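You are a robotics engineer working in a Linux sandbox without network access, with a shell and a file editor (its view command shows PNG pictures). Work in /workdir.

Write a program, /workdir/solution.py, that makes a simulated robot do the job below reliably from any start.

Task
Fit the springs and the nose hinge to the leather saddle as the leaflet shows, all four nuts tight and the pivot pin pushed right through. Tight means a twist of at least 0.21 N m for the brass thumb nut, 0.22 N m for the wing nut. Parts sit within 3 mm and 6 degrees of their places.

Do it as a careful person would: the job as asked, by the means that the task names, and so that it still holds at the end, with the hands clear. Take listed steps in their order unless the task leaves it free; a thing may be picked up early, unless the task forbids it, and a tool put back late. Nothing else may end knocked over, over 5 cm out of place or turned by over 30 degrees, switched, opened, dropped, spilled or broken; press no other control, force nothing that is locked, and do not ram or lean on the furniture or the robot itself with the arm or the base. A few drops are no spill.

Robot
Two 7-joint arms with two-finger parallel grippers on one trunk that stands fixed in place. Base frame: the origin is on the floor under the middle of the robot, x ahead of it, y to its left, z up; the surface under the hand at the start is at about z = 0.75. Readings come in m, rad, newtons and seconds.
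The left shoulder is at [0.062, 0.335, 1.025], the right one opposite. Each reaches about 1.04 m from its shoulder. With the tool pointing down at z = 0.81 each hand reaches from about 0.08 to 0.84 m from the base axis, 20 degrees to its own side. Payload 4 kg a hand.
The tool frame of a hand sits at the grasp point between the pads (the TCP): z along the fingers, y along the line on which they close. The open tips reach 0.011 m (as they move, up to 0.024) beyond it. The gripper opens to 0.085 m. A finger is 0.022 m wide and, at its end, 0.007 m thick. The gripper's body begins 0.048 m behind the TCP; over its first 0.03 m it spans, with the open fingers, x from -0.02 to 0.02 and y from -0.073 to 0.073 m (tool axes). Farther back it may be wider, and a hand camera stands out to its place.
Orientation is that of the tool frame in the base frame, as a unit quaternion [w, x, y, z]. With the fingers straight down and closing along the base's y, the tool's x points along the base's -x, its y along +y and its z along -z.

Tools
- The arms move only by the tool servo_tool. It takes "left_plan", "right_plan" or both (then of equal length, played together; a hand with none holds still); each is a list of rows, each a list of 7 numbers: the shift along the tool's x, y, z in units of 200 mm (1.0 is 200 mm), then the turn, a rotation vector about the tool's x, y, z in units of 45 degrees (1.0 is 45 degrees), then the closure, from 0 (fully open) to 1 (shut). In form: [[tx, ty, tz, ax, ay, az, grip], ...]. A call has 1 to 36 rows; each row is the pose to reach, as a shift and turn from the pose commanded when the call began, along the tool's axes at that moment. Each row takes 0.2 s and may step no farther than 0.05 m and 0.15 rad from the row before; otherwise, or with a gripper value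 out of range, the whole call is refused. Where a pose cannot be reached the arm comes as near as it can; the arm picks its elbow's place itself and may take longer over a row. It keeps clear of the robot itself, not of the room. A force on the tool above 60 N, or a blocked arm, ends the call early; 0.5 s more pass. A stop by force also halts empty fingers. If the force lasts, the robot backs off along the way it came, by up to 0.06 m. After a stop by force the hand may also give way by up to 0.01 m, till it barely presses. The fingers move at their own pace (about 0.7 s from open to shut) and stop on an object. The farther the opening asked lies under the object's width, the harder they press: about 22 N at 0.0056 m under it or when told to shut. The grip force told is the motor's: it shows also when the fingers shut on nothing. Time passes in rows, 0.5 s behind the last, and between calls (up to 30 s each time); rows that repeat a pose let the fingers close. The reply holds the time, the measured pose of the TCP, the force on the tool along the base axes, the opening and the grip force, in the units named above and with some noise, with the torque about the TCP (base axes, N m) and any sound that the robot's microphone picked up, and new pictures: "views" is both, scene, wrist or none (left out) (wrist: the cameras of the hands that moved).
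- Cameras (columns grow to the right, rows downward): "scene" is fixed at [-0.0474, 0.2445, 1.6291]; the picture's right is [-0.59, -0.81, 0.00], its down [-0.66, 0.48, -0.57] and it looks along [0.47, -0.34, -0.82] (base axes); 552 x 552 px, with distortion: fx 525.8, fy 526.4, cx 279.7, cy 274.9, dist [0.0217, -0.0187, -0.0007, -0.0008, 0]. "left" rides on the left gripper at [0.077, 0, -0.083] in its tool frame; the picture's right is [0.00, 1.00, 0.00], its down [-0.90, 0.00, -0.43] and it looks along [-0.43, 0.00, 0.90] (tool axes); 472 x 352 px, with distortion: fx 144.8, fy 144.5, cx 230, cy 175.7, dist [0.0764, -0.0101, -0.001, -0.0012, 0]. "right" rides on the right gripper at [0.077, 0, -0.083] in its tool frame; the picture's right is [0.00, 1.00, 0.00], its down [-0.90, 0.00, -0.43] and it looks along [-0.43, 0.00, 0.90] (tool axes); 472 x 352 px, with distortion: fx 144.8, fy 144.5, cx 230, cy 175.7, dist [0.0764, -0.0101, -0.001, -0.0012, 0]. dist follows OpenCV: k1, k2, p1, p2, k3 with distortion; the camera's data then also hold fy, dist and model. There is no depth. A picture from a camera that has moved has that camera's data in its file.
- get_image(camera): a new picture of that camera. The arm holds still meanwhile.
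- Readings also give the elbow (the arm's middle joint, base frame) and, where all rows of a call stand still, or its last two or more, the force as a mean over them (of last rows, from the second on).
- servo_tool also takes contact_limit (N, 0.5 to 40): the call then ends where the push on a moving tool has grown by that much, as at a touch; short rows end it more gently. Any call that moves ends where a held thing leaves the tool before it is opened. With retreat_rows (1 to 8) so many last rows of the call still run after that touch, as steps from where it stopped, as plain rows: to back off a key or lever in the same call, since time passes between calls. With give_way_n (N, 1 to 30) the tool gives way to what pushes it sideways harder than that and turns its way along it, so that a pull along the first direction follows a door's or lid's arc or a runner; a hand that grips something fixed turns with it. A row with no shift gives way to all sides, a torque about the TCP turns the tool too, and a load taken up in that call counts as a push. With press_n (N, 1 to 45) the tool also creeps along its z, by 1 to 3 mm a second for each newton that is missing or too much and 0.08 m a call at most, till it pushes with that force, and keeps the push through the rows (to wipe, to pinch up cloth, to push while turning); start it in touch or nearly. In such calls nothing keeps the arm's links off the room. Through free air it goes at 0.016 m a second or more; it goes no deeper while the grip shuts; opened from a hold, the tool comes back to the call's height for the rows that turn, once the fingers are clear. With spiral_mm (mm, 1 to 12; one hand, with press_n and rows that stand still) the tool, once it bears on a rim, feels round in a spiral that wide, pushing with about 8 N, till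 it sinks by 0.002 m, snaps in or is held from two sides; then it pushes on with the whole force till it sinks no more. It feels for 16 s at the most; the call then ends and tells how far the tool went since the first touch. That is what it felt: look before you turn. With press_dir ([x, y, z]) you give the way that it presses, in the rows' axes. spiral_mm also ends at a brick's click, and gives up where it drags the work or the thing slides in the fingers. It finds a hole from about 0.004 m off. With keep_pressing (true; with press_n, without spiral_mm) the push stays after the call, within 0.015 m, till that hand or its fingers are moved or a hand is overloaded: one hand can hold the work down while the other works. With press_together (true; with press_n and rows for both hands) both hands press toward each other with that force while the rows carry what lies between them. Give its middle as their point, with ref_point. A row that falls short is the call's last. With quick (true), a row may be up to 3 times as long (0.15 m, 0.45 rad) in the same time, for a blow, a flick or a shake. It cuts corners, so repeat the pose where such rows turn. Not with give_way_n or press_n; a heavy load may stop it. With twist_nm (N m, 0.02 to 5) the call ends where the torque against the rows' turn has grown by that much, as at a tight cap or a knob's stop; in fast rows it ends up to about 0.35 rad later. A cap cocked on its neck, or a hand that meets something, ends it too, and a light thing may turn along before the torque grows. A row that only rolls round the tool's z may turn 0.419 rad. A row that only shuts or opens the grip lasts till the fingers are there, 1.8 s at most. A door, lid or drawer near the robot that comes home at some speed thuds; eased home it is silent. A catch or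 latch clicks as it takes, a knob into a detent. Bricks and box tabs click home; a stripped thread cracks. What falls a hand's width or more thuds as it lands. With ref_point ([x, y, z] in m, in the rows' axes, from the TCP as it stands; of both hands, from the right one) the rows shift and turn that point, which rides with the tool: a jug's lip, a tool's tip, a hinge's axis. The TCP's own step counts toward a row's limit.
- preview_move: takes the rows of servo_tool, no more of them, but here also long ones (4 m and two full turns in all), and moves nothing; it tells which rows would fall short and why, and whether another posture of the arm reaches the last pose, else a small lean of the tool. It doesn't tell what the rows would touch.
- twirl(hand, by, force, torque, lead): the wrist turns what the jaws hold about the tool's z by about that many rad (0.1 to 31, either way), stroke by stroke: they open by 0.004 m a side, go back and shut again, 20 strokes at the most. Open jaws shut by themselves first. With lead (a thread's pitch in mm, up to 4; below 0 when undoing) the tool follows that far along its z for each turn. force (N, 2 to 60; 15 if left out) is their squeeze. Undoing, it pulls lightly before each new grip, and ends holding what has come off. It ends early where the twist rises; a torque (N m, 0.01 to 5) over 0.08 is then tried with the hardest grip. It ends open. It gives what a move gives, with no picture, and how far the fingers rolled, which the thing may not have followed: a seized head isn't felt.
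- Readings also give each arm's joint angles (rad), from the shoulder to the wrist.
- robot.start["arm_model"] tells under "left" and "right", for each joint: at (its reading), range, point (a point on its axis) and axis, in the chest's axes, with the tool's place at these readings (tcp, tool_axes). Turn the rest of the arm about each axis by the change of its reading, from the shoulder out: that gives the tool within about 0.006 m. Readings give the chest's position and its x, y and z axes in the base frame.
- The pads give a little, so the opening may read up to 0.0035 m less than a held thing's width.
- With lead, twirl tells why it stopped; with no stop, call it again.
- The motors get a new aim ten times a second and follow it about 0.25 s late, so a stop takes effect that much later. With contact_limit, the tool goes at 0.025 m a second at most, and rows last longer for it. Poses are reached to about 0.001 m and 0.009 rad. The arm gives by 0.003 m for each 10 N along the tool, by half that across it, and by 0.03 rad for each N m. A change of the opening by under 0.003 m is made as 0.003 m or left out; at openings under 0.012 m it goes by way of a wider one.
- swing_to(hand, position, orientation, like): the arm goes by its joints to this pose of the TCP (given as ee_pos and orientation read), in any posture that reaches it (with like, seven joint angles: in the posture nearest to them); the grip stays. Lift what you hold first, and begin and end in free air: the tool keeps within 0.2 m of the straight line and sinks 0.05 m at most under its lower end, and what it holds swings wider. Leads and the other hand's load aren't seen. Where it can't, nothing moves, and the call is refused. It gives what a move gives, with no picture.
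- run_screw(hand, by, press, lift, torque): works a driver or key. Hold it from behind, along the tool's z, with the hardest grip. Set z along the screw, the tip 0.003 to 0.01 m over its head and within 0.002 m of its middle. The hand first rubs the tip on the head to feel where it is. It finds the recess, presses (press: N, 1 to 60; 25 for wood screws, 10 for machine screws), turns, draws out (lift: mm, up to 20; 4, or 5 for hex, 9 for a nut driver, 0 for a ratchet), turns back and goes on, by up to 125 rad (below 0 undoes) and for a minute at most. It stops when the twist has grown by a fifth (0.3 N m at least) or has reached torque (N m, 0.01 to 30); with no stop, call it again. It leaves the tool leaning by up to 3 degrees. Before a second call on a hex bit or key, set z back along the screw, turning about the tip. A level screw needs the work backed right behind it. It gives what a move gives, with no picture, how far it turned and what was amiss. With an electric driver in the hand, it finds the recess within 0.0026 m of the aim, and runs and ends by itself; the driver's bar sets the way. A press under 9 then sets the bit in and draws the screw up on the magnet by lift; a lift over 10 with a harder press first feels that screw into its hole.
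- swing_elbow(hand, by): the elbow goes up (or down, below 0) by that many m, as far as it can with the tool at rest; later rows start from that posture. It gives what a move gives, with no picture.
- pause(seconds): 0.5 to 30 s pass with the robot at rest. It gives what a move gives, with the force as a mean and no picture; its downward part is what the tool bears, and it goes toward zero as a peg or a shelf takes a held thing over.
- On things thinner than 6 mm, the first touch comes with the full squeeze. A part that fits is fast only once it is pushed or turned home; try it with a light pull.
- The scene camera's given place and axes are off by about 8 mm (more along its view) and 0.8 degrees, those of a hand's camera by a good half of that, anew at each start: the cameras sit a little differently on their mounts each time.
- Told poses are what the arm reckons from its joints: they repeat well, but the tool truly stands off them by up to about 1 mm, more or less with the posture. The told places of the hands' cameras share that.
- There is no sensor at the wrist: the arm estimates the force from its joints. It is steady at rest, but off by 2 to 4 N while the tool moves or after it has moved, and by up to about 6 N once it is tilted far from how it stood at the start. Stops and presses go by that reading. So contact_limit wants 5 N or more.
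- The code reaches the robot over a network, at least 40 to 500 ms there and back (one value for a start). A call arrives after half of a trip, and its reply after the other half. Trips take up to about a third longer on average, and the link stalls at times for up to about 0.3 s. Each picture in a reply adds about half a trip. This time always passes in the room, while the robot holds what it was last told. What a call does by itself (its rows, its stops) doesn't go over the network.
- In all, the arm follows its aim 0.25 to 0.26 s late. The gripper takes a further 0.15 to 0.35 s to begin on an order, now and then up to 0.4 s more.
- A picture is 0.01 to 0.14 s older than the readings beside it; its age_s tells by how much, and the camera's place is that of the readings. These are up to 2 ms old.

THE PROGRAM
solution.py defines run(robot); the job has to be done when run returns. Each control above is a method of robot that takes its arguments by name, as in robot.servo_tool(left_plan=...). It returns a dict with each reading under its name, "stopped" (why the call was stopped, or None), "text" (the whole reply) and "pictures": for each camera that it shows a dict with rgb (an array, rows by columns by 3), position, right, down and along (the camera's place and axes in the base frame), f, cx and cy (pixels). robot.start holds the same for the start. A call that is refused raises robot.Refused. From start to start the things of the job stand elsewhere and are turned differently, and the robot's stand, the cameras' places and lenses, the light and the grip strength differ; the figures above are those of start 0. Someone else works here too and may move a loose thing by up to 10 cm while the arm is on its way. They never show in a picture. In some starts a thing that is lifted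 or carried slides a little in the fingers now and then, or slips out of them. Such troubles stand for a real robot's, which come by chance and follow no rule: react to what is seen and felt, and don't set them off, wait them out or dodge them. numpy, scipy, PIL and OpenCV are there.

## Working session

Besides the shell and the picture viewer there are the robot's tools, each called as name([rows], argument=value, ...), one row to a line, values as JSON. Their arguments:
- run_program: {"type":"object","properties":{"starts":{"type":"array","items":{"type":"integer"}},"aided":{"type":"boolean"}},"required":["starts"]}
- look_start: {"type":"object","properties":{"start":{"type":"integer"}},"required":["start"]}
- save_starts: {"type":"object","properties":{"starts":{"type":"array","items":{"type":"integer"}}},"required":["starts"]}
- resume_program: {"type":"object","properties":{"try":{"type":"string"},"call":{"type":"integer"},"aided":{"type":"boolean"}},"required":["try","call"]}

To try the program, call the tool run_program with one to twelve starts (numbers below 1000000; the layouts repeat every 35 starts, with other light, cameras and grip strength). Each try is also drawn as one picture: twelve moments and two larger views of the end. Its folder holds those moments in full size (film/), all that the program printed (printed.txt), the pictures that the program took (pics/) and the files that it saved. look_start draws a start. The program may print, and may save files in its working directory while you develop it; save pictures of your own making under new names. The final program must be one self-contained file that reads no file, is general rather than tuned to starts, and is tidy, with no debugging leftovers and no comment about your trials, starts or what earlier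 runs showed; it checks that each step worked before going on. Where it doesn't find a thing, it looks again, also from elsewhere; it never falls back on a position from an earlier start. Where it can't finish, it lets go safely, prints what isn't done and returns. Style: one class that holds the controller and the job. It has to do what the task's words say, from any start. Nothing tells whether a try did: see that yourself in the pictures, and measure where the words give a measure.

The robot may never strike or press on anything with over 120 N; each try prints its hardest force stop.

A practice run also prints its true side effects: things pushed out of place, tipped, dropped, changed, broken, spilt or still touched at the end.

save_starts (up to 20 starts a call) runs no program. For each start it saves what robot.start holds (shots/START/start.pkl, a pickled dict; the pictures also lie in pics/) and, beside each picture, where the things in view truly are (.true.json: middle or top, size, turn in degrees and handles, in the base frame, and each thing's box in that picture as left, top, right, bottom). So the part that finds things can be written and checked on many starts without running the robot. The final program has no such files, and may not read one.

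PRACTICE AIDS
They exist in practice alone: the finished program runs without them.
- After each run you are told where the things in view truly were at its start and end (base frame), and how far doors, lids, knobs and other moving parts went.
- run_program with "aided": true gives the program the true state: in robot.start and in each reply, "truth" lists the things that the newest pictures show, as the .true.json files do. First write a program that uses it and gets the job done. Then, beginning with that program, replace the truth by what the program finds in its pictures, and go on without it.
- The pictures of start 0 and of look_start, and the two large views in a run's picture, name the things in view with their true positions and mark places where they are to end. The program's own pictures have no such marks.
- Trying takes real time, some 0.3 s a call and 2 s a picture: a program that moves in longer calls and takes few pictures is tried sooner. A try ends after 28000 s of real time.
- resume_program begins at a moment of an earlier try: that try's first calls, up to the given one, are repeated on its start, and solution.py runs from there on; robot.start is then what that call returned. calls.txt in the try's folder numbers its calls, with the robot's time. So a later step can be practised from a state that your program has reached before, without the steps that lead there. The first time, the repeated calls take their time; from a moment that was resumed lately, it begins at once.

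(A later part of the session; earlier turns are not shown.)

```bash
cd /workdir; for d in runs/034_*; do echo "== $d"; tail -12 $d/log.txt | cut -c1-220; done
```

```text
== runs/034_start14
931 2414   push regain_nut short -0.4 calls 1 [1.3 4.1 0.3]
935 2426   stop servo_tool stopped in row 3 (right hand): the torque grew by the amount asked; the commanded pose is now the measured one
937 2429 !! thumb nut on the right long stud: the right hand did not get where it was sent.
939 2432 !! thumb nut on the right long stud: the right hand did not get where it was sent.
949 2456   saddle [-0.   0.1  0. ]
953 2472   push regain_nut short -0.6 calls 1 [2.9 2.5 1.6]
957 2483   stop servo_tool stopped in row 2 (right hand): the torque grew by the amount asked; the commanded pose is now the measured one
959 2489 !! thumb nut on the right long stud: the right hand did not get where it was sent.
960 2491 !! Giving up: the thumb nut on the right long stud could not be fitted.
961 2492 !! While withdrawing: the right hand did not get where it was sent.
961 2492 !! Not done: thumb nut on the right long stud, thumb nut on the left long stud.
961 2492 END real 3028
== runs/034_start2
923 2256 !! thumb nut on the right long stud: the right hand did not get where it was sent.
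925 2259 !! thumb nut on the right long stud: the right hand did not get where it was sent.
934 2278   saddle [0.  0.1 0. ]
938 2294   push regain_nut short 0.2 calls 1 [2.  0.8 1.2]
942 2305   stop servo_tool stopped in row 2 (right hand): the torque grew by the amount asked; the commanded pose is now the measured one
944 2311 !! thumb nut on the right long stud: the right hand did not get where it was sent.
946 2313 !! thumb nut on the right long stud: the right hand did not get where it was sent.
947 2315 !! While withdrawing: the right hand did not get where it was sent.
948 2316 !! thumb nut on the right long stud: the right hand did not get where it was sent.
948 2316 !! Giving up: the thumb nut on the right long stud could not be fitted.
948 2316 !! Not done: thumb nut on the right long stud, thumb nut on the left long stud.
948 2316 END real 2862
== runs/034_start22
658 1487   pinpoint wing nut 0.51 [ 545.3 -380.5  758.2] tilt 88 roll 20  pic 164
667 1505   pinpoint wing nut 0.52 [ 545.1 -380.5  758.4] tilt 87 roll 20  pic 167
667 1505 !! wing nut on the front nose stud: there is no way to take the wing nut.
677 1535   pinpoint wing nut 0.51 [ 545.1 -380.3  757.9] tilt 89 roll 20  pic 170
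686 1552   pinpoint wing nut 0.51 [ 545.4 -380.4  758. ] tilt 89 roll 20  pic 173
686 1552 !! wing nut on the front nose stud: there is no way to take the wing nut.
696 1582   pinpoint wing nut 0.58 [ 544.7 -380.2  758.2] tilt 91 roll 20  pic 176
705 1600   pinpoint wing nut 0.58 [ 544.9 -380.3  758.1] tilt 90 roll 21  pic 179
705 1600 !! wing nut on the front nose stud: there is no way to take the wing nut.
706 1611 !! Giving up: the wing nut on the front nose stud could not be fitted.
707 1613 !! Not done: wing nut on the front nose stud, pivot block in the clevis, pivot pin through the clevis, spring on the right long stud, spring on the left long stud, spring cup on the right long stud, spring cup o
707 1613 END real 2275
== runs/034_start39
855 2086   push regain_nut short -0.4 calls 1 [-2.1  0.1  1.2]
859 2098   stop servo_tool stopped in row 3 (right hand): the torque grew by the amount asked; the commanded pose is now the measured one
861 2104 !! thumb nut on the right long stud: the right hand did not get where it was sent.
862 2105 !! While withdrawing: the right hand did not get where it was sent.
863 2106 !! thumb nut on the right long stud: the right hand did not get where it was sent.
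864 2107 !! While withdrawing: the right hand did not get where it was sent.
865 2108 !! thumb nut on the right long stud: the right hand did not get where it was sent.
866 2109 !! While withdrawing: the right hand did not get where it was sent.
867 2110 !! thumb nut on the right long stud: the right hand did not get where it was sent.
867 2110 !! Giving up: the thumb nut on the right long stud could not be fitted.
867 2110 !! Not done: thumb nut on the right long stud, thumb nut on the left long stud.
867 2110 END real 3002
== runs/034_start41
1218 2655   saddle [3.8 2.7 2.2]
1222 2676   push regain_nut short 0.3 calls 1 [ 0.3  1.  -0.5]
1226 2689   stop servo_tool stopped in row 5 (right hand): the torque grew by the amount asked; the commanded pose is now the measured one
1229 2697 !! thumb nut on the right long stud: the right hand did not get where it was sent.
1230 2698 !! While withdrawing: the right hand did not get where it was sent.
1231 2699 !! thumb nut on the right long stud: the right hand did not get where it was sent.
1232 2700 !! While withdrawing: the right hand did not get where it was sent.
1233 2701 !! thumb nut on the right long stud: the right hand did not get where it was sent.
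1234 2702 !! While withdrawing: the right hand did not get where it was sent.
1234 2702 !! Giving up: the thumb nut on the right long stud could not be fitted.
1234 2702 !! Not done: thumb nut on the right long stud, thumb nut on the left long stud.
1234 2702 END real 4007
== runs/034_start45
115 291 !! ,*a,**k); who=traceback.extract_stack(limit=5); name=[w.name for w in who if w.name not in('<genexpr>','best_spin','fit')][-1]
  File "solution.py", line 732, in fit
    return max((fit(part_kind, pose, views, slack, reaches, axes, way) for way in (False, True)), key=score_of)
  File "solution.py", line 732, in <genexpr>
    return max((fit(part_kind, pose, views, slack, reaches, axes, way) for way in (False, True)), key=score_of)
                ~~~^^^^^^^^^^^^^^^^^^^^^^^^^^^^^^^^^^^^^^^^^^^^^^^^^^^
  File "solution.py", line 1876, in fit
    r=_fit(kind,pose,views,slack,*a,**k); who=traceback.extract_stack(limit=5); name=[w.name for w in who if w.name not in('<genexpr>','best_spin','fit')][-1]
                                                                                     ~~~~~~~~~~~~~~~~~~~~~~~~~~~~~~~~~~~~~~~~~~~~~~~~~~~~~~~~~~~~~~~~~~~~~^^^^
IndexError: list index out of range

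115 291 END real 729
== runs/034_start5
108 286 !! ,*a,**k); who=traceback.extract_stack(limit=5); name=[w.name for w in who if w.name not in('<genexpr>','best_spin','fit')][-1]
  File "solution.py", line 732, in fit
    return max((fit(part_kind, pose, views, slack, reaches, axes, way) for way in (False, True)), key=score_of)
  File "solution.py", line 732, in <genexpr>
    return max((fit(part_kind, pose, views, slack, reaches, axes, way) for way in (False, True)), key=score_of)
                ~~~^^^^^^^^^^^^^^^^^^^^^^^^^^^^^^^^^^^^^^^^^^^^^^^^^^^
  File "solution.py", line 1876, in fit
    r=_fit(kind,pose,views,slack,*a,**k); who=traceback.extract_stack(limit=5); name=[w.name for w in who if w.name not in('<genexpr>','best_spin','fit')][-1]
                                                                                     ~~~~~~~~~~~~~~~~~~~~~~~~~~~~~~~~~~~~~~~~~~~~~~~~~~~~~~~~~~~~~~~~~~~~~^^^^
IndexError: list index out of range

108 286 END real 865
== runs/034_start54
447 961   pinpoint nose hinge 0.54 [ 515.4 -442.2  780.1] tilt 19 roll 19 err[-0.6 -1.2  0.1] truetilt 20 pic 125
456 975   pinpoint nose hinge 0.53 [ 515.5 -442.2  780.1] tilt 19 roll 19 err[-0.5 -1.2  0.1] truetilt 20 pic 128
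456 975 !! nose hinge on the nose studs: there is no way to take the nose hinge.
466 993   pinpoint nose hinge 0.54 [ 515.4 -442.2  780.7] tilt 20 roll 20 err[-0.6 -1.2  0.7] truetilt 20 pic 131
475 1007   pinpoint nose hinge 0.55 [ 515.5 -442.1  780.5] tilt 19 roll 19 err[-0.5 -1.1  0.5] truetilt 20 pic 134
475 1007 !! nose hinge on the nose studs: there is no way to take the nose hinge.
485 1025   pinpoint nose hinge 0.56 [ 515.5 -442.3  780.2] tilt 20 roll 20 err[-0.5 -1.3  0.2] truetilt 20 pic 137
494 1040   pinpoint nose hinge 0.56 [ 515.4 -442.4  780. ] tilt 20 roll 20 err[-0.6 -1.4  0. ] truetilt 20 pic 140
494 1040 !! nose hinge on the nose studs: there is no way to take the nose hinge.
495 1045 !! Giving up: the nose hinge on the nose studs could not be fitted.
496 1047 !! Not done: nose hinge on the nose studs, wing nut on the rear nose stud, wing nut on the front nose stud, pivot block in the clevis, pivot pin through the clevis, spring on the right long stud, spring on the l
496 1047 END real 1036
== runs/034_start58
    arrived = self.glide(arm, step_between(arm.aim, pose), stride, contact_limit=force)
  File "solution.py", line 1313, in glide
    if not self.play(arm, steps, [arm.opening] * len(steps), **limits):
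           ~~~~~~~~~^^^^^^^^^^^^^^^^^^^^^^^^^^^^^^^^^^^^^^^^^^^^^^^^^^
  File "solution.py", line 1298, in play
    reply = self.robot.servo_tool(**{f'{arm.side}_plan': rows}, **limits)
  File "solution.py", line 1858, in call
    if time.time()-DEV.t0>7200: raise TimeoutError('dev time cap')
                                ^^^^^^^^^^^^^^^^^^^^^^^^^^^^^^^^^^
TimeoutError: dev time cap

3057 5386 END real 7200
== runs/034_start66
364 1713   pinpoint spacer 0.23 [785.6 313.3 755.5] tilt 0 roll -0 err[-0.4 -0.7  0.5] truetilt 0 pic 105
373 1754   pinpoint spacer 0.26 [785.7 313.4 755.5] tilt 0 roll 0 err[-0.3 -0.6  0.5] truetilt 0 pic 108
373 1754 !! spacer on the rear nose stud: there is no way to take the spacer.
383 1827   pinpoint spacer 0.25 [786.  313.4 755.5] tilt 0 roll -0 err[-0.  -0.6  0.5] truetilt 0 pic 111
392 1866   pinpoint spacer 0.25 [786.1 313.2 755.5] tilt 0 roll -0 err[ 0.1 -0.8  0.5] truetilt 0 pic 114
392 1866 !! spacer on the rear nose stud: there is no way to take the spacer.
402 1940   pinpoint spacer 0.26 [785.7 313.3 755.5] tilt 0 roll 0 err[-0.3 -0.7  0.5] truetilt 0 pic 117
411 1980   pinpoint spacer 0.26 [785.7 313.4 755.5] tilt 0 roll -0 err[-0.3 -0.6  0.5] truetilt 0 pic 120
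411 1980 !! spacer on the rear nose stud: there is no way to take the spacer.
412 2012 !! Giving up: the spacer on the rear nose stud could not be fitted.
413 2013 !! Not done: spacer on the rear nose stud, spacer on the front nose stud, nose hinge on the nose studs, wing nut on the rear nose stud, wing nut on the front nose stud, pivot block in the clevis, pivot pin throu
413 2013 END real 5505
```

```bash
cd /workdir; cat src/f_job.py
```

```text
# ---------------------------------------------------------------- the job

SURVEY = [(-90, 20, -130), (-50, -10, -40), (-70, 50, 60), (-170, 210, 90), (30, 230, 90), (30, 430, 90), (-170, 430, 90)]
CLOSE_UPS = [(-80, 60), (-80, -60), (0, 0)]
PECKS = [0 * X] + [apply(turn(Z, degrees), ring * MM * X) for ring in (1, 2, 3) for degrees in range(0, 360, 60 // ring)]
ATTEMPTS = 16


class SaddleFitter:
    """Drives both arms through the leaflet. A step that goes wrong raises RuntimeError and is then tried anew."""

    def __init__(self, robot):
        self.robot, self.readings = robot, robot.start
        self.setbacks = (RuntimeError, robot.Refused)
        self.seats, self.things, self.decoys, self.outline = leaflet_steps(), [], [], None
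        self.arms = [Record(**vars(arm_figures(robot.start, side)), opening=FULL_OPENING, load=None, parked=False,
                            slipping=False, mount=np.eye(4), grey=np.ones(3), saddle=None) for side in SIDES]
        for arm in self.arms:
            arm.aim = self.measured(arm)

    # ------------------------------------------------------------ single moves

    def reading(self, arm, name):
        return np.array(self.readings[f'{arm.side}_{name}'])

    def joints(self, arm):
        return np.degrees(self.reading(arm, 'joint angles')) * arm.signs

    def measured(self, arm):
        pose = shift(self.reading(arm, 'ee_pos'))
        pose[:3, :3] = Rotation.from_quat(np.roll(self.reading(arm, 'orientation'), -1)).as_matrix()
        return pose

    def take_in(self, arm, reply, aim):
        """Notes a reply and the pose that the hand now holds; returns whether the call ran to its end."""
        self.readings, arm.parked = reply, False
        give = 8 + 0.5 * np.linalg.norm(self.reading(arm, 'contact_force'))
        astray = np.abs(step_between(aim, self.measured(arm))).max() > give
        arm.aim = self.measured(arm) if reply['stopped'] or astray else aim
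        arm.slipping = 'left the tool' in (reply['stopped'] or '')
        if arm.slipping:
            self.readings = self.robot.pause(seconds=1)
        if arm.load and self.reading(arm, 'grip_width') < 2 * MM:
            part, arm.load = arm.load.part, None
            part.pose, part.lost = shift(*arm.aim[:2, 3], TABLE), True
            raise RuntimeError(f'the {part.kind.name} slipped out of the fingers')
        if astray and not reply['stopped']:
            raise RuntimeError(f'the {arm.side} hand did not get where it was sent')
        return not reply['stopped']

    def play(self, arm, steps, openings, **limits):
        rows = [[*(step / [200, 200, 200, 45, 45, 45]).tolist(), float(np.clip(1 - opening / FULL_OPENING, 0, 1))]
                for step, opening in zip(np.array(steps), openings)]
        reply = self.robot.servo_tool(**{f'{arm.side}_plan': rows}, **limits)
        begin, arm.opening = arm.aim, openings[-1]
        arrived = self.take_in(arm, reply, begin @ nudge(steps[-1]))
        if "on the row's line" in (reply['stopped'] or ''):
            way = steps[-1][:3]
            arm.aim = begin @ nudge(steps[-1] * (step_between(begin, arm.aim)[:3] @ way) / max(way @ way, 1e-6))
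        return arrived

    def glide(self, arm, step, stride=45, sweep=8, **limits):
        """Makes a step in even rows of at most stride mm and sweep degrees; returns whether nothing stopped it."""
        begin, step = arm.aim, np.array(step, float)
        count = int(np.ceil(max(np.linalg.norm(step[:3]) / stride, np.linalg.norm(step[3:]) / sweep, 1)))
        for done in range(0, count, 36):
            steps = [np.r_[step_between(arm.aim, begin @ nudge(step * i / count))[:3], step[3:] * (i - done) / count]
                     for i in range(done + 1, min(done + 36, count) + 1)]
            if not self.play(arm, steps, [arm.opening] * len(steps), **limits):
                return False
        return True

    def move(self, arm, pose, stride=20):
        while np.abs(step := step_between(arm.aim, pose)).max() > 0.05 and not self.glide(arm, step, stride):
            if not arm.slipping:
                raise RuntimeError(f'the {arm.side} hand was stopped on its way')

    def push(self, arm, pose, stride=1, force=5):
        """Feels the way to a pose in a straight line; returns how far short of it the hand stays."""
        way, short = unit(pose[:3, 3] - arm.aim[:3, 3]), np.inf
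        while True:
            arrived = self.glide(arm, step_between(arm.aim, pose), stride, contact_limit=force)
            before, short = short, (pose[:3, 3] - self.measured(arm)[:3, 3]) @ way
            if arrived or before - short < 0.3 * MM:
                return short

    def set_opening(self, arm, opening):
        if opening != arm.opening:
            self.play(arm, np.zeros((1, 6)), [opening])
        return self.reading(arm, 'grip_width')

    def roll(self, arm, pose, sense, sweep=23, **limits):
        """Turns the hand about its own axis, in one sense, to the bearing and the height of a pose."""
        change = inverse(arm.aim) @ pose
        degrees = (sense * heading(change[:, 0]) + 55) % 360 - 55
        return degrees < 1 or self.glide(arm, [0, 0, change[2, 3] / MM, 0, 0, sense * degrees], sweep=sweep, **limits)

    def turn_joints(self, arm, joints, pose, splits=3):
        """Goes evenly by the joints, in stages where the curve is too wide for one call; returns whether it got there."""
        try:
            reply = self.robot.swing_to(hand=arm.side, position=pose[:3, 3].tolist(), like=np.radians(joints * arm.signs).tolist(),
                                        orientation=np.roll(Rotation.from_matrix(pose[:3, :3]).as_quat(), 1).tolist())
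        except self.robot.Refused:
            halfway = (self.joints(arm) + joints) / 2
            return (splits > 0 and self.turn_joints(arm, halfway, tool_at(arm, halfway), splits - 1)
                    and self.turn_joints(arm, joints, pose, splits - 1))
        if self.take_in(arm, reply, pose):
            return True
        if arm.slipping:
            return self.turn_joints(arm, joints, pose, splits)
        raise RuntimeError(f'the {arm.side} arm was stopped on its way')

    # ------------------------------------------------------------ getting about

    def scene(self, arm, but=None):
        """Everything on the table, where this arm knows it to be."""
        carried = arm.load and arm.load.part
        fitted = [(SADDLE, np.eye(4))] + [(seat.kind, seat.pose) for seat in self.seats if seat.filled]
        return ([thing for thing in self.things if thing is not but and thing is not carried and not thing.lost]
                + [Record(kind=part_kind, pose=arm.saddle @ pose, loose=False) for part_kind, pose in fitted])

    def is_clear(self, arm, path, points, margin):
        return all(room_round(pose, self.reading(arm, 'grip_width'), points, arm.load) > margin for pose in path)

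    def travel(self, arm, pose, roll_room=0):
        """Takes the hand to a pose; where there is no direct way, the hand is held plumb in between."""
        if self.swing(arm, pose, roll_room):
            return
        for each in (arm.aim, pose):
            between = reachable(arm, raised(plumb(each), TABLE + 0.25 - each[2, 3]))
            if between is not None:
                self.swing(arm, between)
        if not self.swing(arm, pose, roll_room):
            raise RuntimeError(f'the {arm.side} arm finds no free way')

    def swing(self, arm, pose, roll_room=0):
        """Takes the hand to a pose on the lowest way that clears everything; returns whether there was one."""
        points, step = cloud_of(self.scene(arm)), step_between(arm.aim, pose)
        if (np.linalg.norm(step[:3]) < 200 and np.linalg.norm(step[3:]) < 25 and not roll_room
                and self.is_clear(arm, line(arm.aim, pose, 8), points, 0.02)):
            self.move(arm, pose)
            return True
        for level in np.arange(min(arm.aim[2, 3], pose[2, 3]), TABLE + 0.45, 0.025):
            begin, end = at_level(arm, arm.aim, level), at_level(arm, pose, level, roll_room)
            goal = posture(arm, end, roll_room)
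            if goal is None or not self.is_clear(arm, [begin, *line(begin, end, 16)], points, 0.03):
                continue
            self.move(arm, begin, 30)
            if not self.is_clear(arm, [tool_at(arm, each) for each in np.linspace(self.joints(arm), goal, 30)], points, 0.024):
                continue
            if not self.turn_joints(arm, goal, end):
                return False
            self.move(arm, pose, 12)
            return True
        return False

    def park(self, arm):
        if not arm.parked:
            self.travel(arm, tool_pose([0.33, 0.58 * SIDES[arm.side], TABLE + 0.27], 90 * SIDES[arm.side]))
            arm.parked = True

    def make_room_for(self, arm):
        for other in self.arms:
            if other is not arm:
                self.park(other)

    # ------------------------------------------------------------ looking

    def look(self, arm):
        picture = self.robot.get_image(camera=arm.side)['pictures'][arm.side]
        arm.view = hand_view(picture, arm, self.measured(arm), self.reading(arm, 'grip_width'))
        return arm.view

    def look_from(self, arm, poses):
        """Pictures from the given tool poses, or from as near above them as there is room."""
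        self.make_room_for(arm)
        points, views = cloud_of(self.scene(arm)), []
        for pose in poses:
            options = (reachable(arm, raised(pose, lift)) for lift in np.arange(0, 0.25, 0.02))
            pose = next((each for each in options
                         if each is not None and room_round(each, FULL_OPENING, points) > 0.032), None)
            if pose is not None:
                self.travel(arm, pose)
                self.play(arm, np.zeros((1, 6)), [FULL_OPENING])
                views.append(self.look(arm))
        if not views:
            raise RuntimeError(f'the {arm.side} hand finds no place to look from')
        return views

    def look_at(self, arm, point, height=0.1, spin=0):
        yaw = heading(point - arm.shoulder) + spin
        return self.look_from(arm, [tool_pose(point + height * Z, yaw) @ shift(x * MM, y * MM, 0) for x, y in CLOSE_UPS])

    def look_over(self, arm, stations, spin=0):
        side = SIDES[arm.side]
        return self.look_from(arm, [arm.saddle @ tool_pose([x * MM, y * MM * side, 0.225], (yaw + spin) * side) @ shift(-0.077 * X)
                                    for x, y, yaw in stations])

    def learn_camera(self, arm):
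        """Finds how the hand's camera sits and where the saddle is; returns the pictures taken for that."""
        for spin in (0, 30, -30):
            views = self.look_over(arm, SURVEY[:3], spin)
            outcome = calibrate(views, arm.saddle) or calibrate(views, rough_saddle(views))
            if outcome:
                arm.mount, arm.saddle = outcome
                arm.grey = colour_cast(views, arm.saddle)
                return [hand_view(view.picture, arm, view.tool, view.opening) for view in views]
        raise RuntimeError('the saddle is not to be seen')

    def survey(self):
        """Finds the saddle and all that lies round it."""
        views = [hand_view(self.robot.start['pictures'][arm.side], arm, arm.aim, FULL_OPENING) for arm in self.arms]
        saddle, views = rough_saddle(views), []
        for arm in self.arms:
            arm.saddle = saddle
        for arm in self.arms:
            views += self.learn_camera(arm) + self.look_over(arm, SURVEY[3:])
        self.take_stock(views)
        self.outline = cv2.convexHull(np.float32(cloud_of(self.scene(self.arms[0]))[1:, :2]))[:, 0]

    def take_stock(self, views):
        """Keeps the loose things that are still in their places, and seeks the others on the table and on the saddle."""
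        wanted = [LEAFLET, BOARD, BOARD] + [seat.kind for seat in self.seats if not seat.filled]
        earlier, self.things = self.things, [thing for thing in self.things if thing.kind is PEG]
        for thing in earlier:
            near = best_views(views, middle_of(thing)) or views
            if thing.kind in wanted and not thing.lost and fit(thing.kind, thing.pose, near, [2] * 6).score > 0.25:
                wanted.remove(thing.kind)
                self.things.append(thing)
        known, (x, y) = self.scene(self.arms[0]), self.arms[0].saddle[:2, 3]
        found = search_all(views, (x - 0.35, x + 0.3, y - 0.6, y + 0.6), wanted, known + self.decoys, on_saddle=bool(earlier))
        self.decoys = self.decoys if found else []
        self.things += [thing_at(each.kind, each.pose) for each in found]
        boards = [thing for thing in self.things if thing.kind is BOARD]
        if boards:
            self.things.append(thing_at(RAILS, find_rails(views, boards).pose))

    def survey_again(self, spin):
        views = []
        for arm in self.arms:
            views += self.look_over(arm, SURVEY[:1], spin)
            self.track_saddle(arm, views[-1])
            views += self.look_over(arm, SURVEY[1:], spin)
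        self.take_stock(views)

    def track_saddle(self, arm, view):
        """Brings the saddle's pose up to date; a hand that sees too little of it looks again from higher up."""
        before, saddle = arm.saddle, refine_saddle(view, arm.saddle)
        if saddle is None:
            self.move(arm, at_level(arm, arm.aim, TABLE + 0.27))
            view = self.look(arm)
            saddle = refine_saddle(view, rough_saddle([view]))
        if saddle is None:
            raise RuntimeError('the saddle is not to be seen')
        for each in self.arms:
            each.saddle = saddle @ inverse(before) @ each.saddle

    def locate(self, arm, part, spin):
        """Measures a part and its neighbours from close by; a part that is gone is first sought round its last place."""
        if part.lost:
            views = self.look_at(arm, np.r_[middle_of(part)[:2], TABLE], 0.2, spin)
            found = search_all(views, around(middle_of(part), 0.17), [part.kind], self.scene(arm, part))
            if not found or found[0].score < 0.25:
                self.things = [thing for thing in self.things if thing is not part]
                raise RuntimeError(f'the {part.kind.name} is nowhere near its last place')
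            part.pose, part.lost = found[0].pose, False
        views = self.look_at(arm, middle_of(part), 0.1, spin)
        for thing in self.things:
            near = np.linalg.norm(middle_of(thing) - middle_of(part)) < 0.1 + thing.kind.radius
            if near and thing is not part and (thing.kind.grips or thing.kind is BOARD) and not thing.lost:
                seen = fit(thing.kind, thing.pose, views, (2, 2, 1, 1, 1, 3) if thing.loose else (3, 3, 0.01, 0.01, 0.01, 1))
                thing.pose = seen.pose if seen.score > 0.2 else thing.pose
        others = self.scene(arm, part)
        found = pinpoint(part, [masking(view, [thing for thing in others if thing.kind.grips]) for view in views], others)
< truncated lines 277-306 >
...s(arm, seat), seat, favourite)
        if plan:
            return plan
        others, upright = self.scene(favourite, part), stance(part.kind)
        able = [arm for arm in self.arms if seat and reaches_seat(arm, seat, self.scene(arm, part))] or self.arms
        halfway = [(turn(Y, 78), self.arms)] if part.pose[2, 2] < -0.3 and not part.kind.reversible else []
        for attitude, arms in ((upright, able), (upright, self.arms), *halfway, (part.pose, self.arms)):
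            if not plan:
                spots = free_spots(part.kind, others, self.outline, arms, middle_of(part))
                goals = handy_goals(part.kind, resting_goals(part.kind, attitude, spots), others, arms)
                plan = self.best_plan(part, lambda arm: goals, None, favourite)
        return plan

    def prepare(self, part, seat, spin):
        """Looks at a part with the hand that is to take it, and plans; what is in the way gets moved first."""
        arm = min(self.arms, key=lambda arm: np.linalg.norm(middle_of(part) - arm.shoulder))
        plan = None if part.lost else self.plan_for(part, seat, arm)
        for _ in self.arms:
            arm = plan.arm if plan else arm
            self.locate(arm, part, spin)
            plan = self.plan_for(part, seat, arm)
            for neighbour in neighbours_of(part, self.scene(arm, part)):
                plan = plan or self.plan_for(neighbour, None, arm)
            if plan and plan.arm is arm:
                return plan
        raise RuntimeError(f'there is no way to take the {part.kind.name}')

    def take(self, plan):
        arm, part, hold = plan.arm, plan.part, plan.hold
        out = way_out(plan.pick)
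        self.travel(arm, shift(0.065 * out) @ plan.pick)
        self.set_opening(arm, hold.width + plan.spare)
        self.move(arm, shift(0.035 * out) @ plan.pick, 10)
        if not part.steady and has_moved(part, self.look(arm)):
            part.doubted = True
            raise RuntimeError(f'the {part.kind.name} seems to have moved')
        if self.push(arm, plan.pick, 2) > 2 * MM:
            raise RuntimeError(f'the fingers met something beside the {part.kind.name}')
        if not hold.sure and abs(part.pose[2, 1]) > 0.12 and lowest(hand_at(hold.width).pads, plan.pick) < foot_of(part) + 4 * MM:
            self.push(arm, raised(plan.pick, -6 * MM), 0.5)
            self.move(arm, raised(arm.aim, tip_reach(hold.width) - tip_reach(arm.opening) + 0.5 * MM))
        if not hold.least - 4 * MM < self.set_opening(arm, 0) < hold.width + 3 * MM:
            self.set_opening(arm, hold.width + plan.spare)
            raise RuntimeError(f'the fingers did not close properly on the {part.kind.name}')
        plan.ideal, plan.grasp = plan.grasp, plan.grasp @ nudge(step_between(plan.pick, self.measured(arm)) * [1, 0, 1, 0, 0, 0])
        arm.load = plan
        if part.kind is WASHER and part.pose[2, 2] > 0.99 and hover_gap(part, self.scene(arm)) > 4 * MM:
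            self.things.append(thing_at(PEG, shift(*middle_of(part)[:2], TABLE)))
        self.move(arm, shift(0.035 * out) @ plan.pick, 7)

    def let_go(self, arm):
        load, arm.load = arm.load, None
        self.set_opening(arm, load.hold.width + 8 * MM)
        self.move(arm, shift(0.03 * way_out(arm.aim)) @ arm.aim, 10)

    def check_load(self, arm, view):
        """Notes where a part has slid in the fingers."""
        load = arm.load
        if load.hold.sure:
            pose = view.tool @ inverse(load.grasp)
            seen = part_in_hand(load.part.kind, pose, view)
            if seen is not None:
                load.grasp = inverse(seen) @ view.tool

    def put_down(self, arm, goal):
        load = arm.load
        self.travel(arm, raised(goal @ load.grasp, 0.03))
        self.check_load(arm, self.look(arm))
        self.move(arm, raised(goal @ load.grasp, 0.02), 10)
        short = self.push(arm, raised(goal @ load.grasp, -8 * MM))
        load.part.pose = raised(goal, short - 8 * MM)
        self.let_go(arm)

    def lay_aside(self, arm):
        """Puts a held part down on a free spot, or else back where it was taken."""
        load, others = arm.load, self.scene(arm)
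        load.seat, origin = None, load.pick @ inverse(load.ideal)
        spots = free_spots(load.part.kind, others, self.outline, [arm], arm.aim[:3, 3])
        goals = [goal for attitude in (load.goal, origin) for goal in resting_goals(load.part.kind, attitude, spots)]
        _, goal, _ = best_goal(load, with_turning(goals, arm.aim, load.grasp), surroundings(others, None))
        self.put_down(arm, origin if goal is None else goal)

    def insert(self, arm, seat, goal):
        """Feels a held part into its seat, trying to all sides where it is blocked; returns how deep it went."""
        load = arm.load
        beyond, leeway = (4 * MM, 3 * MM) if seat.kind is PIN else (0, 2 * MM) if load.fall else (2 * MM, 1.8 * MM)
        height = seat.length + MM
        for offset in PECKS:
            self.move(arm, goal @ shift(offset + (height + 3 * MM) * Z) @ load.grasp, 5)
            short = self.push(arm, goal @ shift(offset + (load.fall - beyond) * Z) @ load.grasp) - beyond
            if short < leeway:
                return
            height = load.fall + short
            self.move(arm, shift(3 * MM * goal[:3, 2]) @ arm.aim, 5)
        self.move(arm, goal @ shift((height + 3 * MM) * Z) @ load.grasp, 5)
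        self.move(arm, goal @ shift((seat.length + 12 * MM) * Z) @ load.grasp, 5)
        raise RuntimeError(f'the {seat.name} does not go in')

    def fit_part(self, arm):
        load = arm.load
        seat, place = load.seat, inverse(arm.saddle) @ load.goal
        hover = place @ shift((seat.length + 12 * MM) * Z)
        for _ in range(3):
            self.travel(arm, arm.saddle @ hover @ load.grasp, ROLL_ROOM if seat.twist else 0)
            view = self.look(arm)
            self.check_load(arm, view)
            self.track_saddle(arm, view)
            if np.abs(step_between(arm.aim, arm.saddle @ hover @ load.grasp)).max() < 12:
                break
        else:
            raise RuntimeError('the saddle or the part does not stay in its place')
        if self.reading(arm, 'grip_width') < load.hold.width - 4 * MM:
            raise RuntimeError(f'the {seat.kind.name} has turned in the fingers')
        goal, seat.arm, seat.part, seat.grasp = arm.saddle @ place, arm, load.part, load.ideal
        if seat.twist:
            pose = self.start_nut(arm, seat, goal) @ seat.grasp
            self.note_filled(seat)
            return self.tighten(arm, seat, pose)
        self.insert(arm, seat, goal)
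        if seat.kind is HINGE:
            self.wedge_hinge(arm, goal)
        load.part.pose = goal
        self.let_go(arm)
        if self.is_seated(arm, seat, [self.look(arm)]):
            self.note_filled(seat)

    def note_filled(self, seat):
        self.things = [thing for thing in self.things if thing is not seat.part]
        seat.filled, seat.done, self.decoys = True, not seat.twist, []

    def wedge_hinge(self, arm, goal):
        """The hinge is nose-heavy; drawn toward the nose, its holes catch on the studs and it stays level."""
        self.move(arm, raised(arm.aim, MM))
        self.move(arm, shift(-1.8 * MM * goal[:3, 0]) @ arm.aim)
        self.move(arm, raised(arm.aim, -MM))

    # ------------------------------------------------------------ nuts

    def start_nut(self, arm, seat, goal):
        """Feels a held nut onto its stud, gives it a first turn and lets go; returns the pose it then has."""
        load, top = arm.load, -np.inf
        beside = 3.5 * MM * load.grasp[:3, 1]
        for offset in [beside, *PECKS]:
            self.move(arm, goal @ shift(offset + (seat.length + 4 * MM) * Z) @ load.grasp, 5)
            height = self.push(arm, goal @ shift(offset + (seat.length - 7 * MM) * Z) @ load.grasp)
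            top = max(top, height)
            if MM < height < top - 1.2 * MM:
                break
            self.move(arm, goal @ shift(offset + (seat.length + 4 * MM) * Z) @ load.grasp, 5)
        else:
            raise RuntimeError(f'the {seat.name} does not find the thread')
        nut = raised(arm.aim @ inverse(load.grasp), -0.7 * MM)
        poses = [screwed(nut, degrees) for degrees in np.linspace(0, FIRST_TURN, 32)]
        steps = [step_between(arm.aim, pose @ load.grasp) for pose in poses[:16]]
        self.play(arm, steps, [0] * 16)
        steps = [step_between(arm.aim, pose @ load.grasp) for pose in poses[16:]]
        self.play(arm, steps, [0] * 16)
        arm.load, seat.to_go = None, seat.length - 2 * MM - PITCH * FIRST_TURN / 360
        self.set_opening(arm, STROKES[seat.kind.name][1])
        return raised(poses[-1], 0.7 * MM)

    def tighten(self, arm, seat, pose):
        """Runs a started nut down, stroke by stroke, from the tool pose at which its last turn ended."""
        stroke, opening = STROKES[seat.kind.name]
        while not seat.done and seat.to_go > (-1 if seat.kind is THUMB_NUT else -5) * MM:
            self.move(arm, pose)
            self.roll(arm, pose @ turn(Z, -stroke), -1)
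            try:
                if abs(self.set_opening(arm, 0) - seat.kind.grips[0].width) > 5 * MM:
                    raise RuntimeError(f'the fingers lost the {seat.name}')
                pose = raised(pose, -np.clip(seat.to_go, 0, PITCH * stroke / 360))
                seat.to_go -= PITCH * stroke / 360
                seat.done = self.turn_nut(arm, seat, pose)
            finally:
                self.set_opening(arm, opening)
        if seat.kind is THUMB_NUT:
            seat.done = self.pinch_tight(arm, seat, pose)
        if not seat.done:
            raise RuntimeError(f'the {seat.name} does not get tight')
        self.move(arm, raised(arm.aim, 0.035), 10)

    def turn_nut(self, arm, seat, pose):
        """One stroke; returns whether it ended with the nut tight."""
        for _ in range(4):
            if self.roll(arm, pose, 1, 23 if seat.to_go > MM else 6, twist_nm=0.35):
                return False
            if seat.to_go < 2 * MM and (seat.kind is THUMB_NUT or self.wrench(arm)):
                return seat.kind is WING_NUT
        raise RuntimeError(f'the {seat.name} binds on its way down')

    def regain_nut(self, seat):
        """Finds a started nut on its stud again, and goes on with it."""
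        arm, views = seat.arm, self.look_at_seat(seat)
        goal = arm.saddle @ seat.pose
        seen = max((fit(seat.kind, goal @ turn(Z, spin) @ shift(share * seat.length * Z), views, (1, 1, 3, 1, 1, 10))
                    for spin in range(0, 180, 20) for share in (0, 0.4, 0.8)), key=score_of)
        if seen.score < 0.15:
            seat.filled, seat.part.pose, seat.part.lost = False, goal, True
            self.things.append(seat.part)
            raise RuntimeError(f'the {seat.name} has come off')
        change = inverse(goal) @ seen.pose
        seat.to_go = max(change[2, 3], 0)
        nut = goal @ shift(seat.to_go * Z) @ turn(Z, heading(change[:, 0]))
        poses = [nut @ turn(Z, spin) @ seat.grasp for spin in range(0, 360, seat.kind.period or 15)]
        stroke, opening = STROKES[seat.kind.name]
        pose = next((pose for pose in poses if posture(arm, pose, stroke) is not None), poses[0])
        self.travel(arm, raised(pose, 0.035), stroke)
        self.set_opening(arm, opening)
        if self.push(arm, pose, 2) > 2 * MM:
            raise RuntimeError(f'the fingers met something beside the {seat.name}')
        self.roll(arm, pose @ turn(Z, stroke), 1)
        self.tighten(arm, seat, pose @ turn(Z, stroke))

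    def wrench(self, arm):
        """Turns on in small steps; returns whether the twist at rest rose well over what is asked."""
        for _ in range(16):
            self.play(arm, np.tile([0, 0, 0, 0, 0, 3.0], (3, 1)), [0] * 3)
            if self.reading(arm, 'moment')[2] > 0.55:
                return True
        return False

    def pinch_tight(self, arm, seat, pose):
        """Turns a seated round nut as hard as the pads can; returns whether that is more than is asked."""
        for torque in (1.45 * seat.twist, 1.2 * seat.twist, 1.05 * seat.twist):
            self.move(arm, shift(pose[:3, 3] - arm.aim[:3, 3]) @ arm.aim)
            self.readings = self.robot.twirl(hand=arm.side, by=3, force=60, torque=torque, lead=PITCH / MM)
            arm.aim, arm.opening = self.measured(arm), self.reading(arm, 'grip_width')
            if 'rose to the torque' in self.readings['text']:
                return True
        return False

    # ------------------------------------------------------------ the whole

    def withdraw(self):
        """Frees and lifts both hands after a setback."""
        for arm in self.arms:
            try:
                if arm.aim[2, 3] < TABLE + 0.2:
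                    self.move(arm, shift(0.03 * way_out(arm.aim)) @ arm.aim, 10)
                if arm.load:
                    self.lay_aside(arm)
            except self.setbacks as setback:
                print(f'While withdrawing: {setback}.')

    def advance(self, seat, attempt):
        """One step toward having a seat done."""
        spin = (0, 0, 30, -30)[attempt % 4]
        for arm in self.arms:
            if arm.load:
                self.lay_aside(arm)
        if seat.filled:
            return self.regain_nut(seat)
        if seat.part and not seat.twist and self.is_seated(seat.arm, seat, self.look_at_seat(seat)):
            return self.note_filled(seat)
        seat.part = None
        parts = [thing for thing in self.things if thing.kind is seat.kind]
        if not parts:
            return self.survey_again(spin)
        place = (self.arms[0].saddle @ seat.pose)[:3, 3]
        part = min(parts, key=lambda part: (part.tries // 5, not part.tries, np.linalg.norm(middle_of(part) - place)))
        part.tries += 1
        plan = self.prepare(part, seat, spin)
        self.take(plan)
        if plan.seat:
            self.fit_part(plan.arm)
        else:
            self.put_down(plan.arm, plan.goal)

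    def fill(self, seat):
        for attempt in range(ATTEMPTS):
            try:
                self.advance(seat, attempt)
            except self.setbacks as setback:
                print(f'{seat.name}: {setback}.')
                self.withdraw()
            if seat.done:
                return
        raise RuntimeError(f'the {seat.name} could not be fitted')

    def work(self):
        try:
            self.survey()
            for seat in self.seats:
                self.fill(seat)
            for arm in self.arms:
                self.park(arm)
        except self.setbacks as setback:
            print(f'Giving up: {setback}.')
            self.withdraw()
        missing = [seat.name for seat in self.seats if not seat.done]
        print('Not done: ' + ', '.join(missing) + '.' if missing else 'All parts are fitted and all four nuts are tight.')


def run(robot):
    SaddleFitter(robot).work()
```

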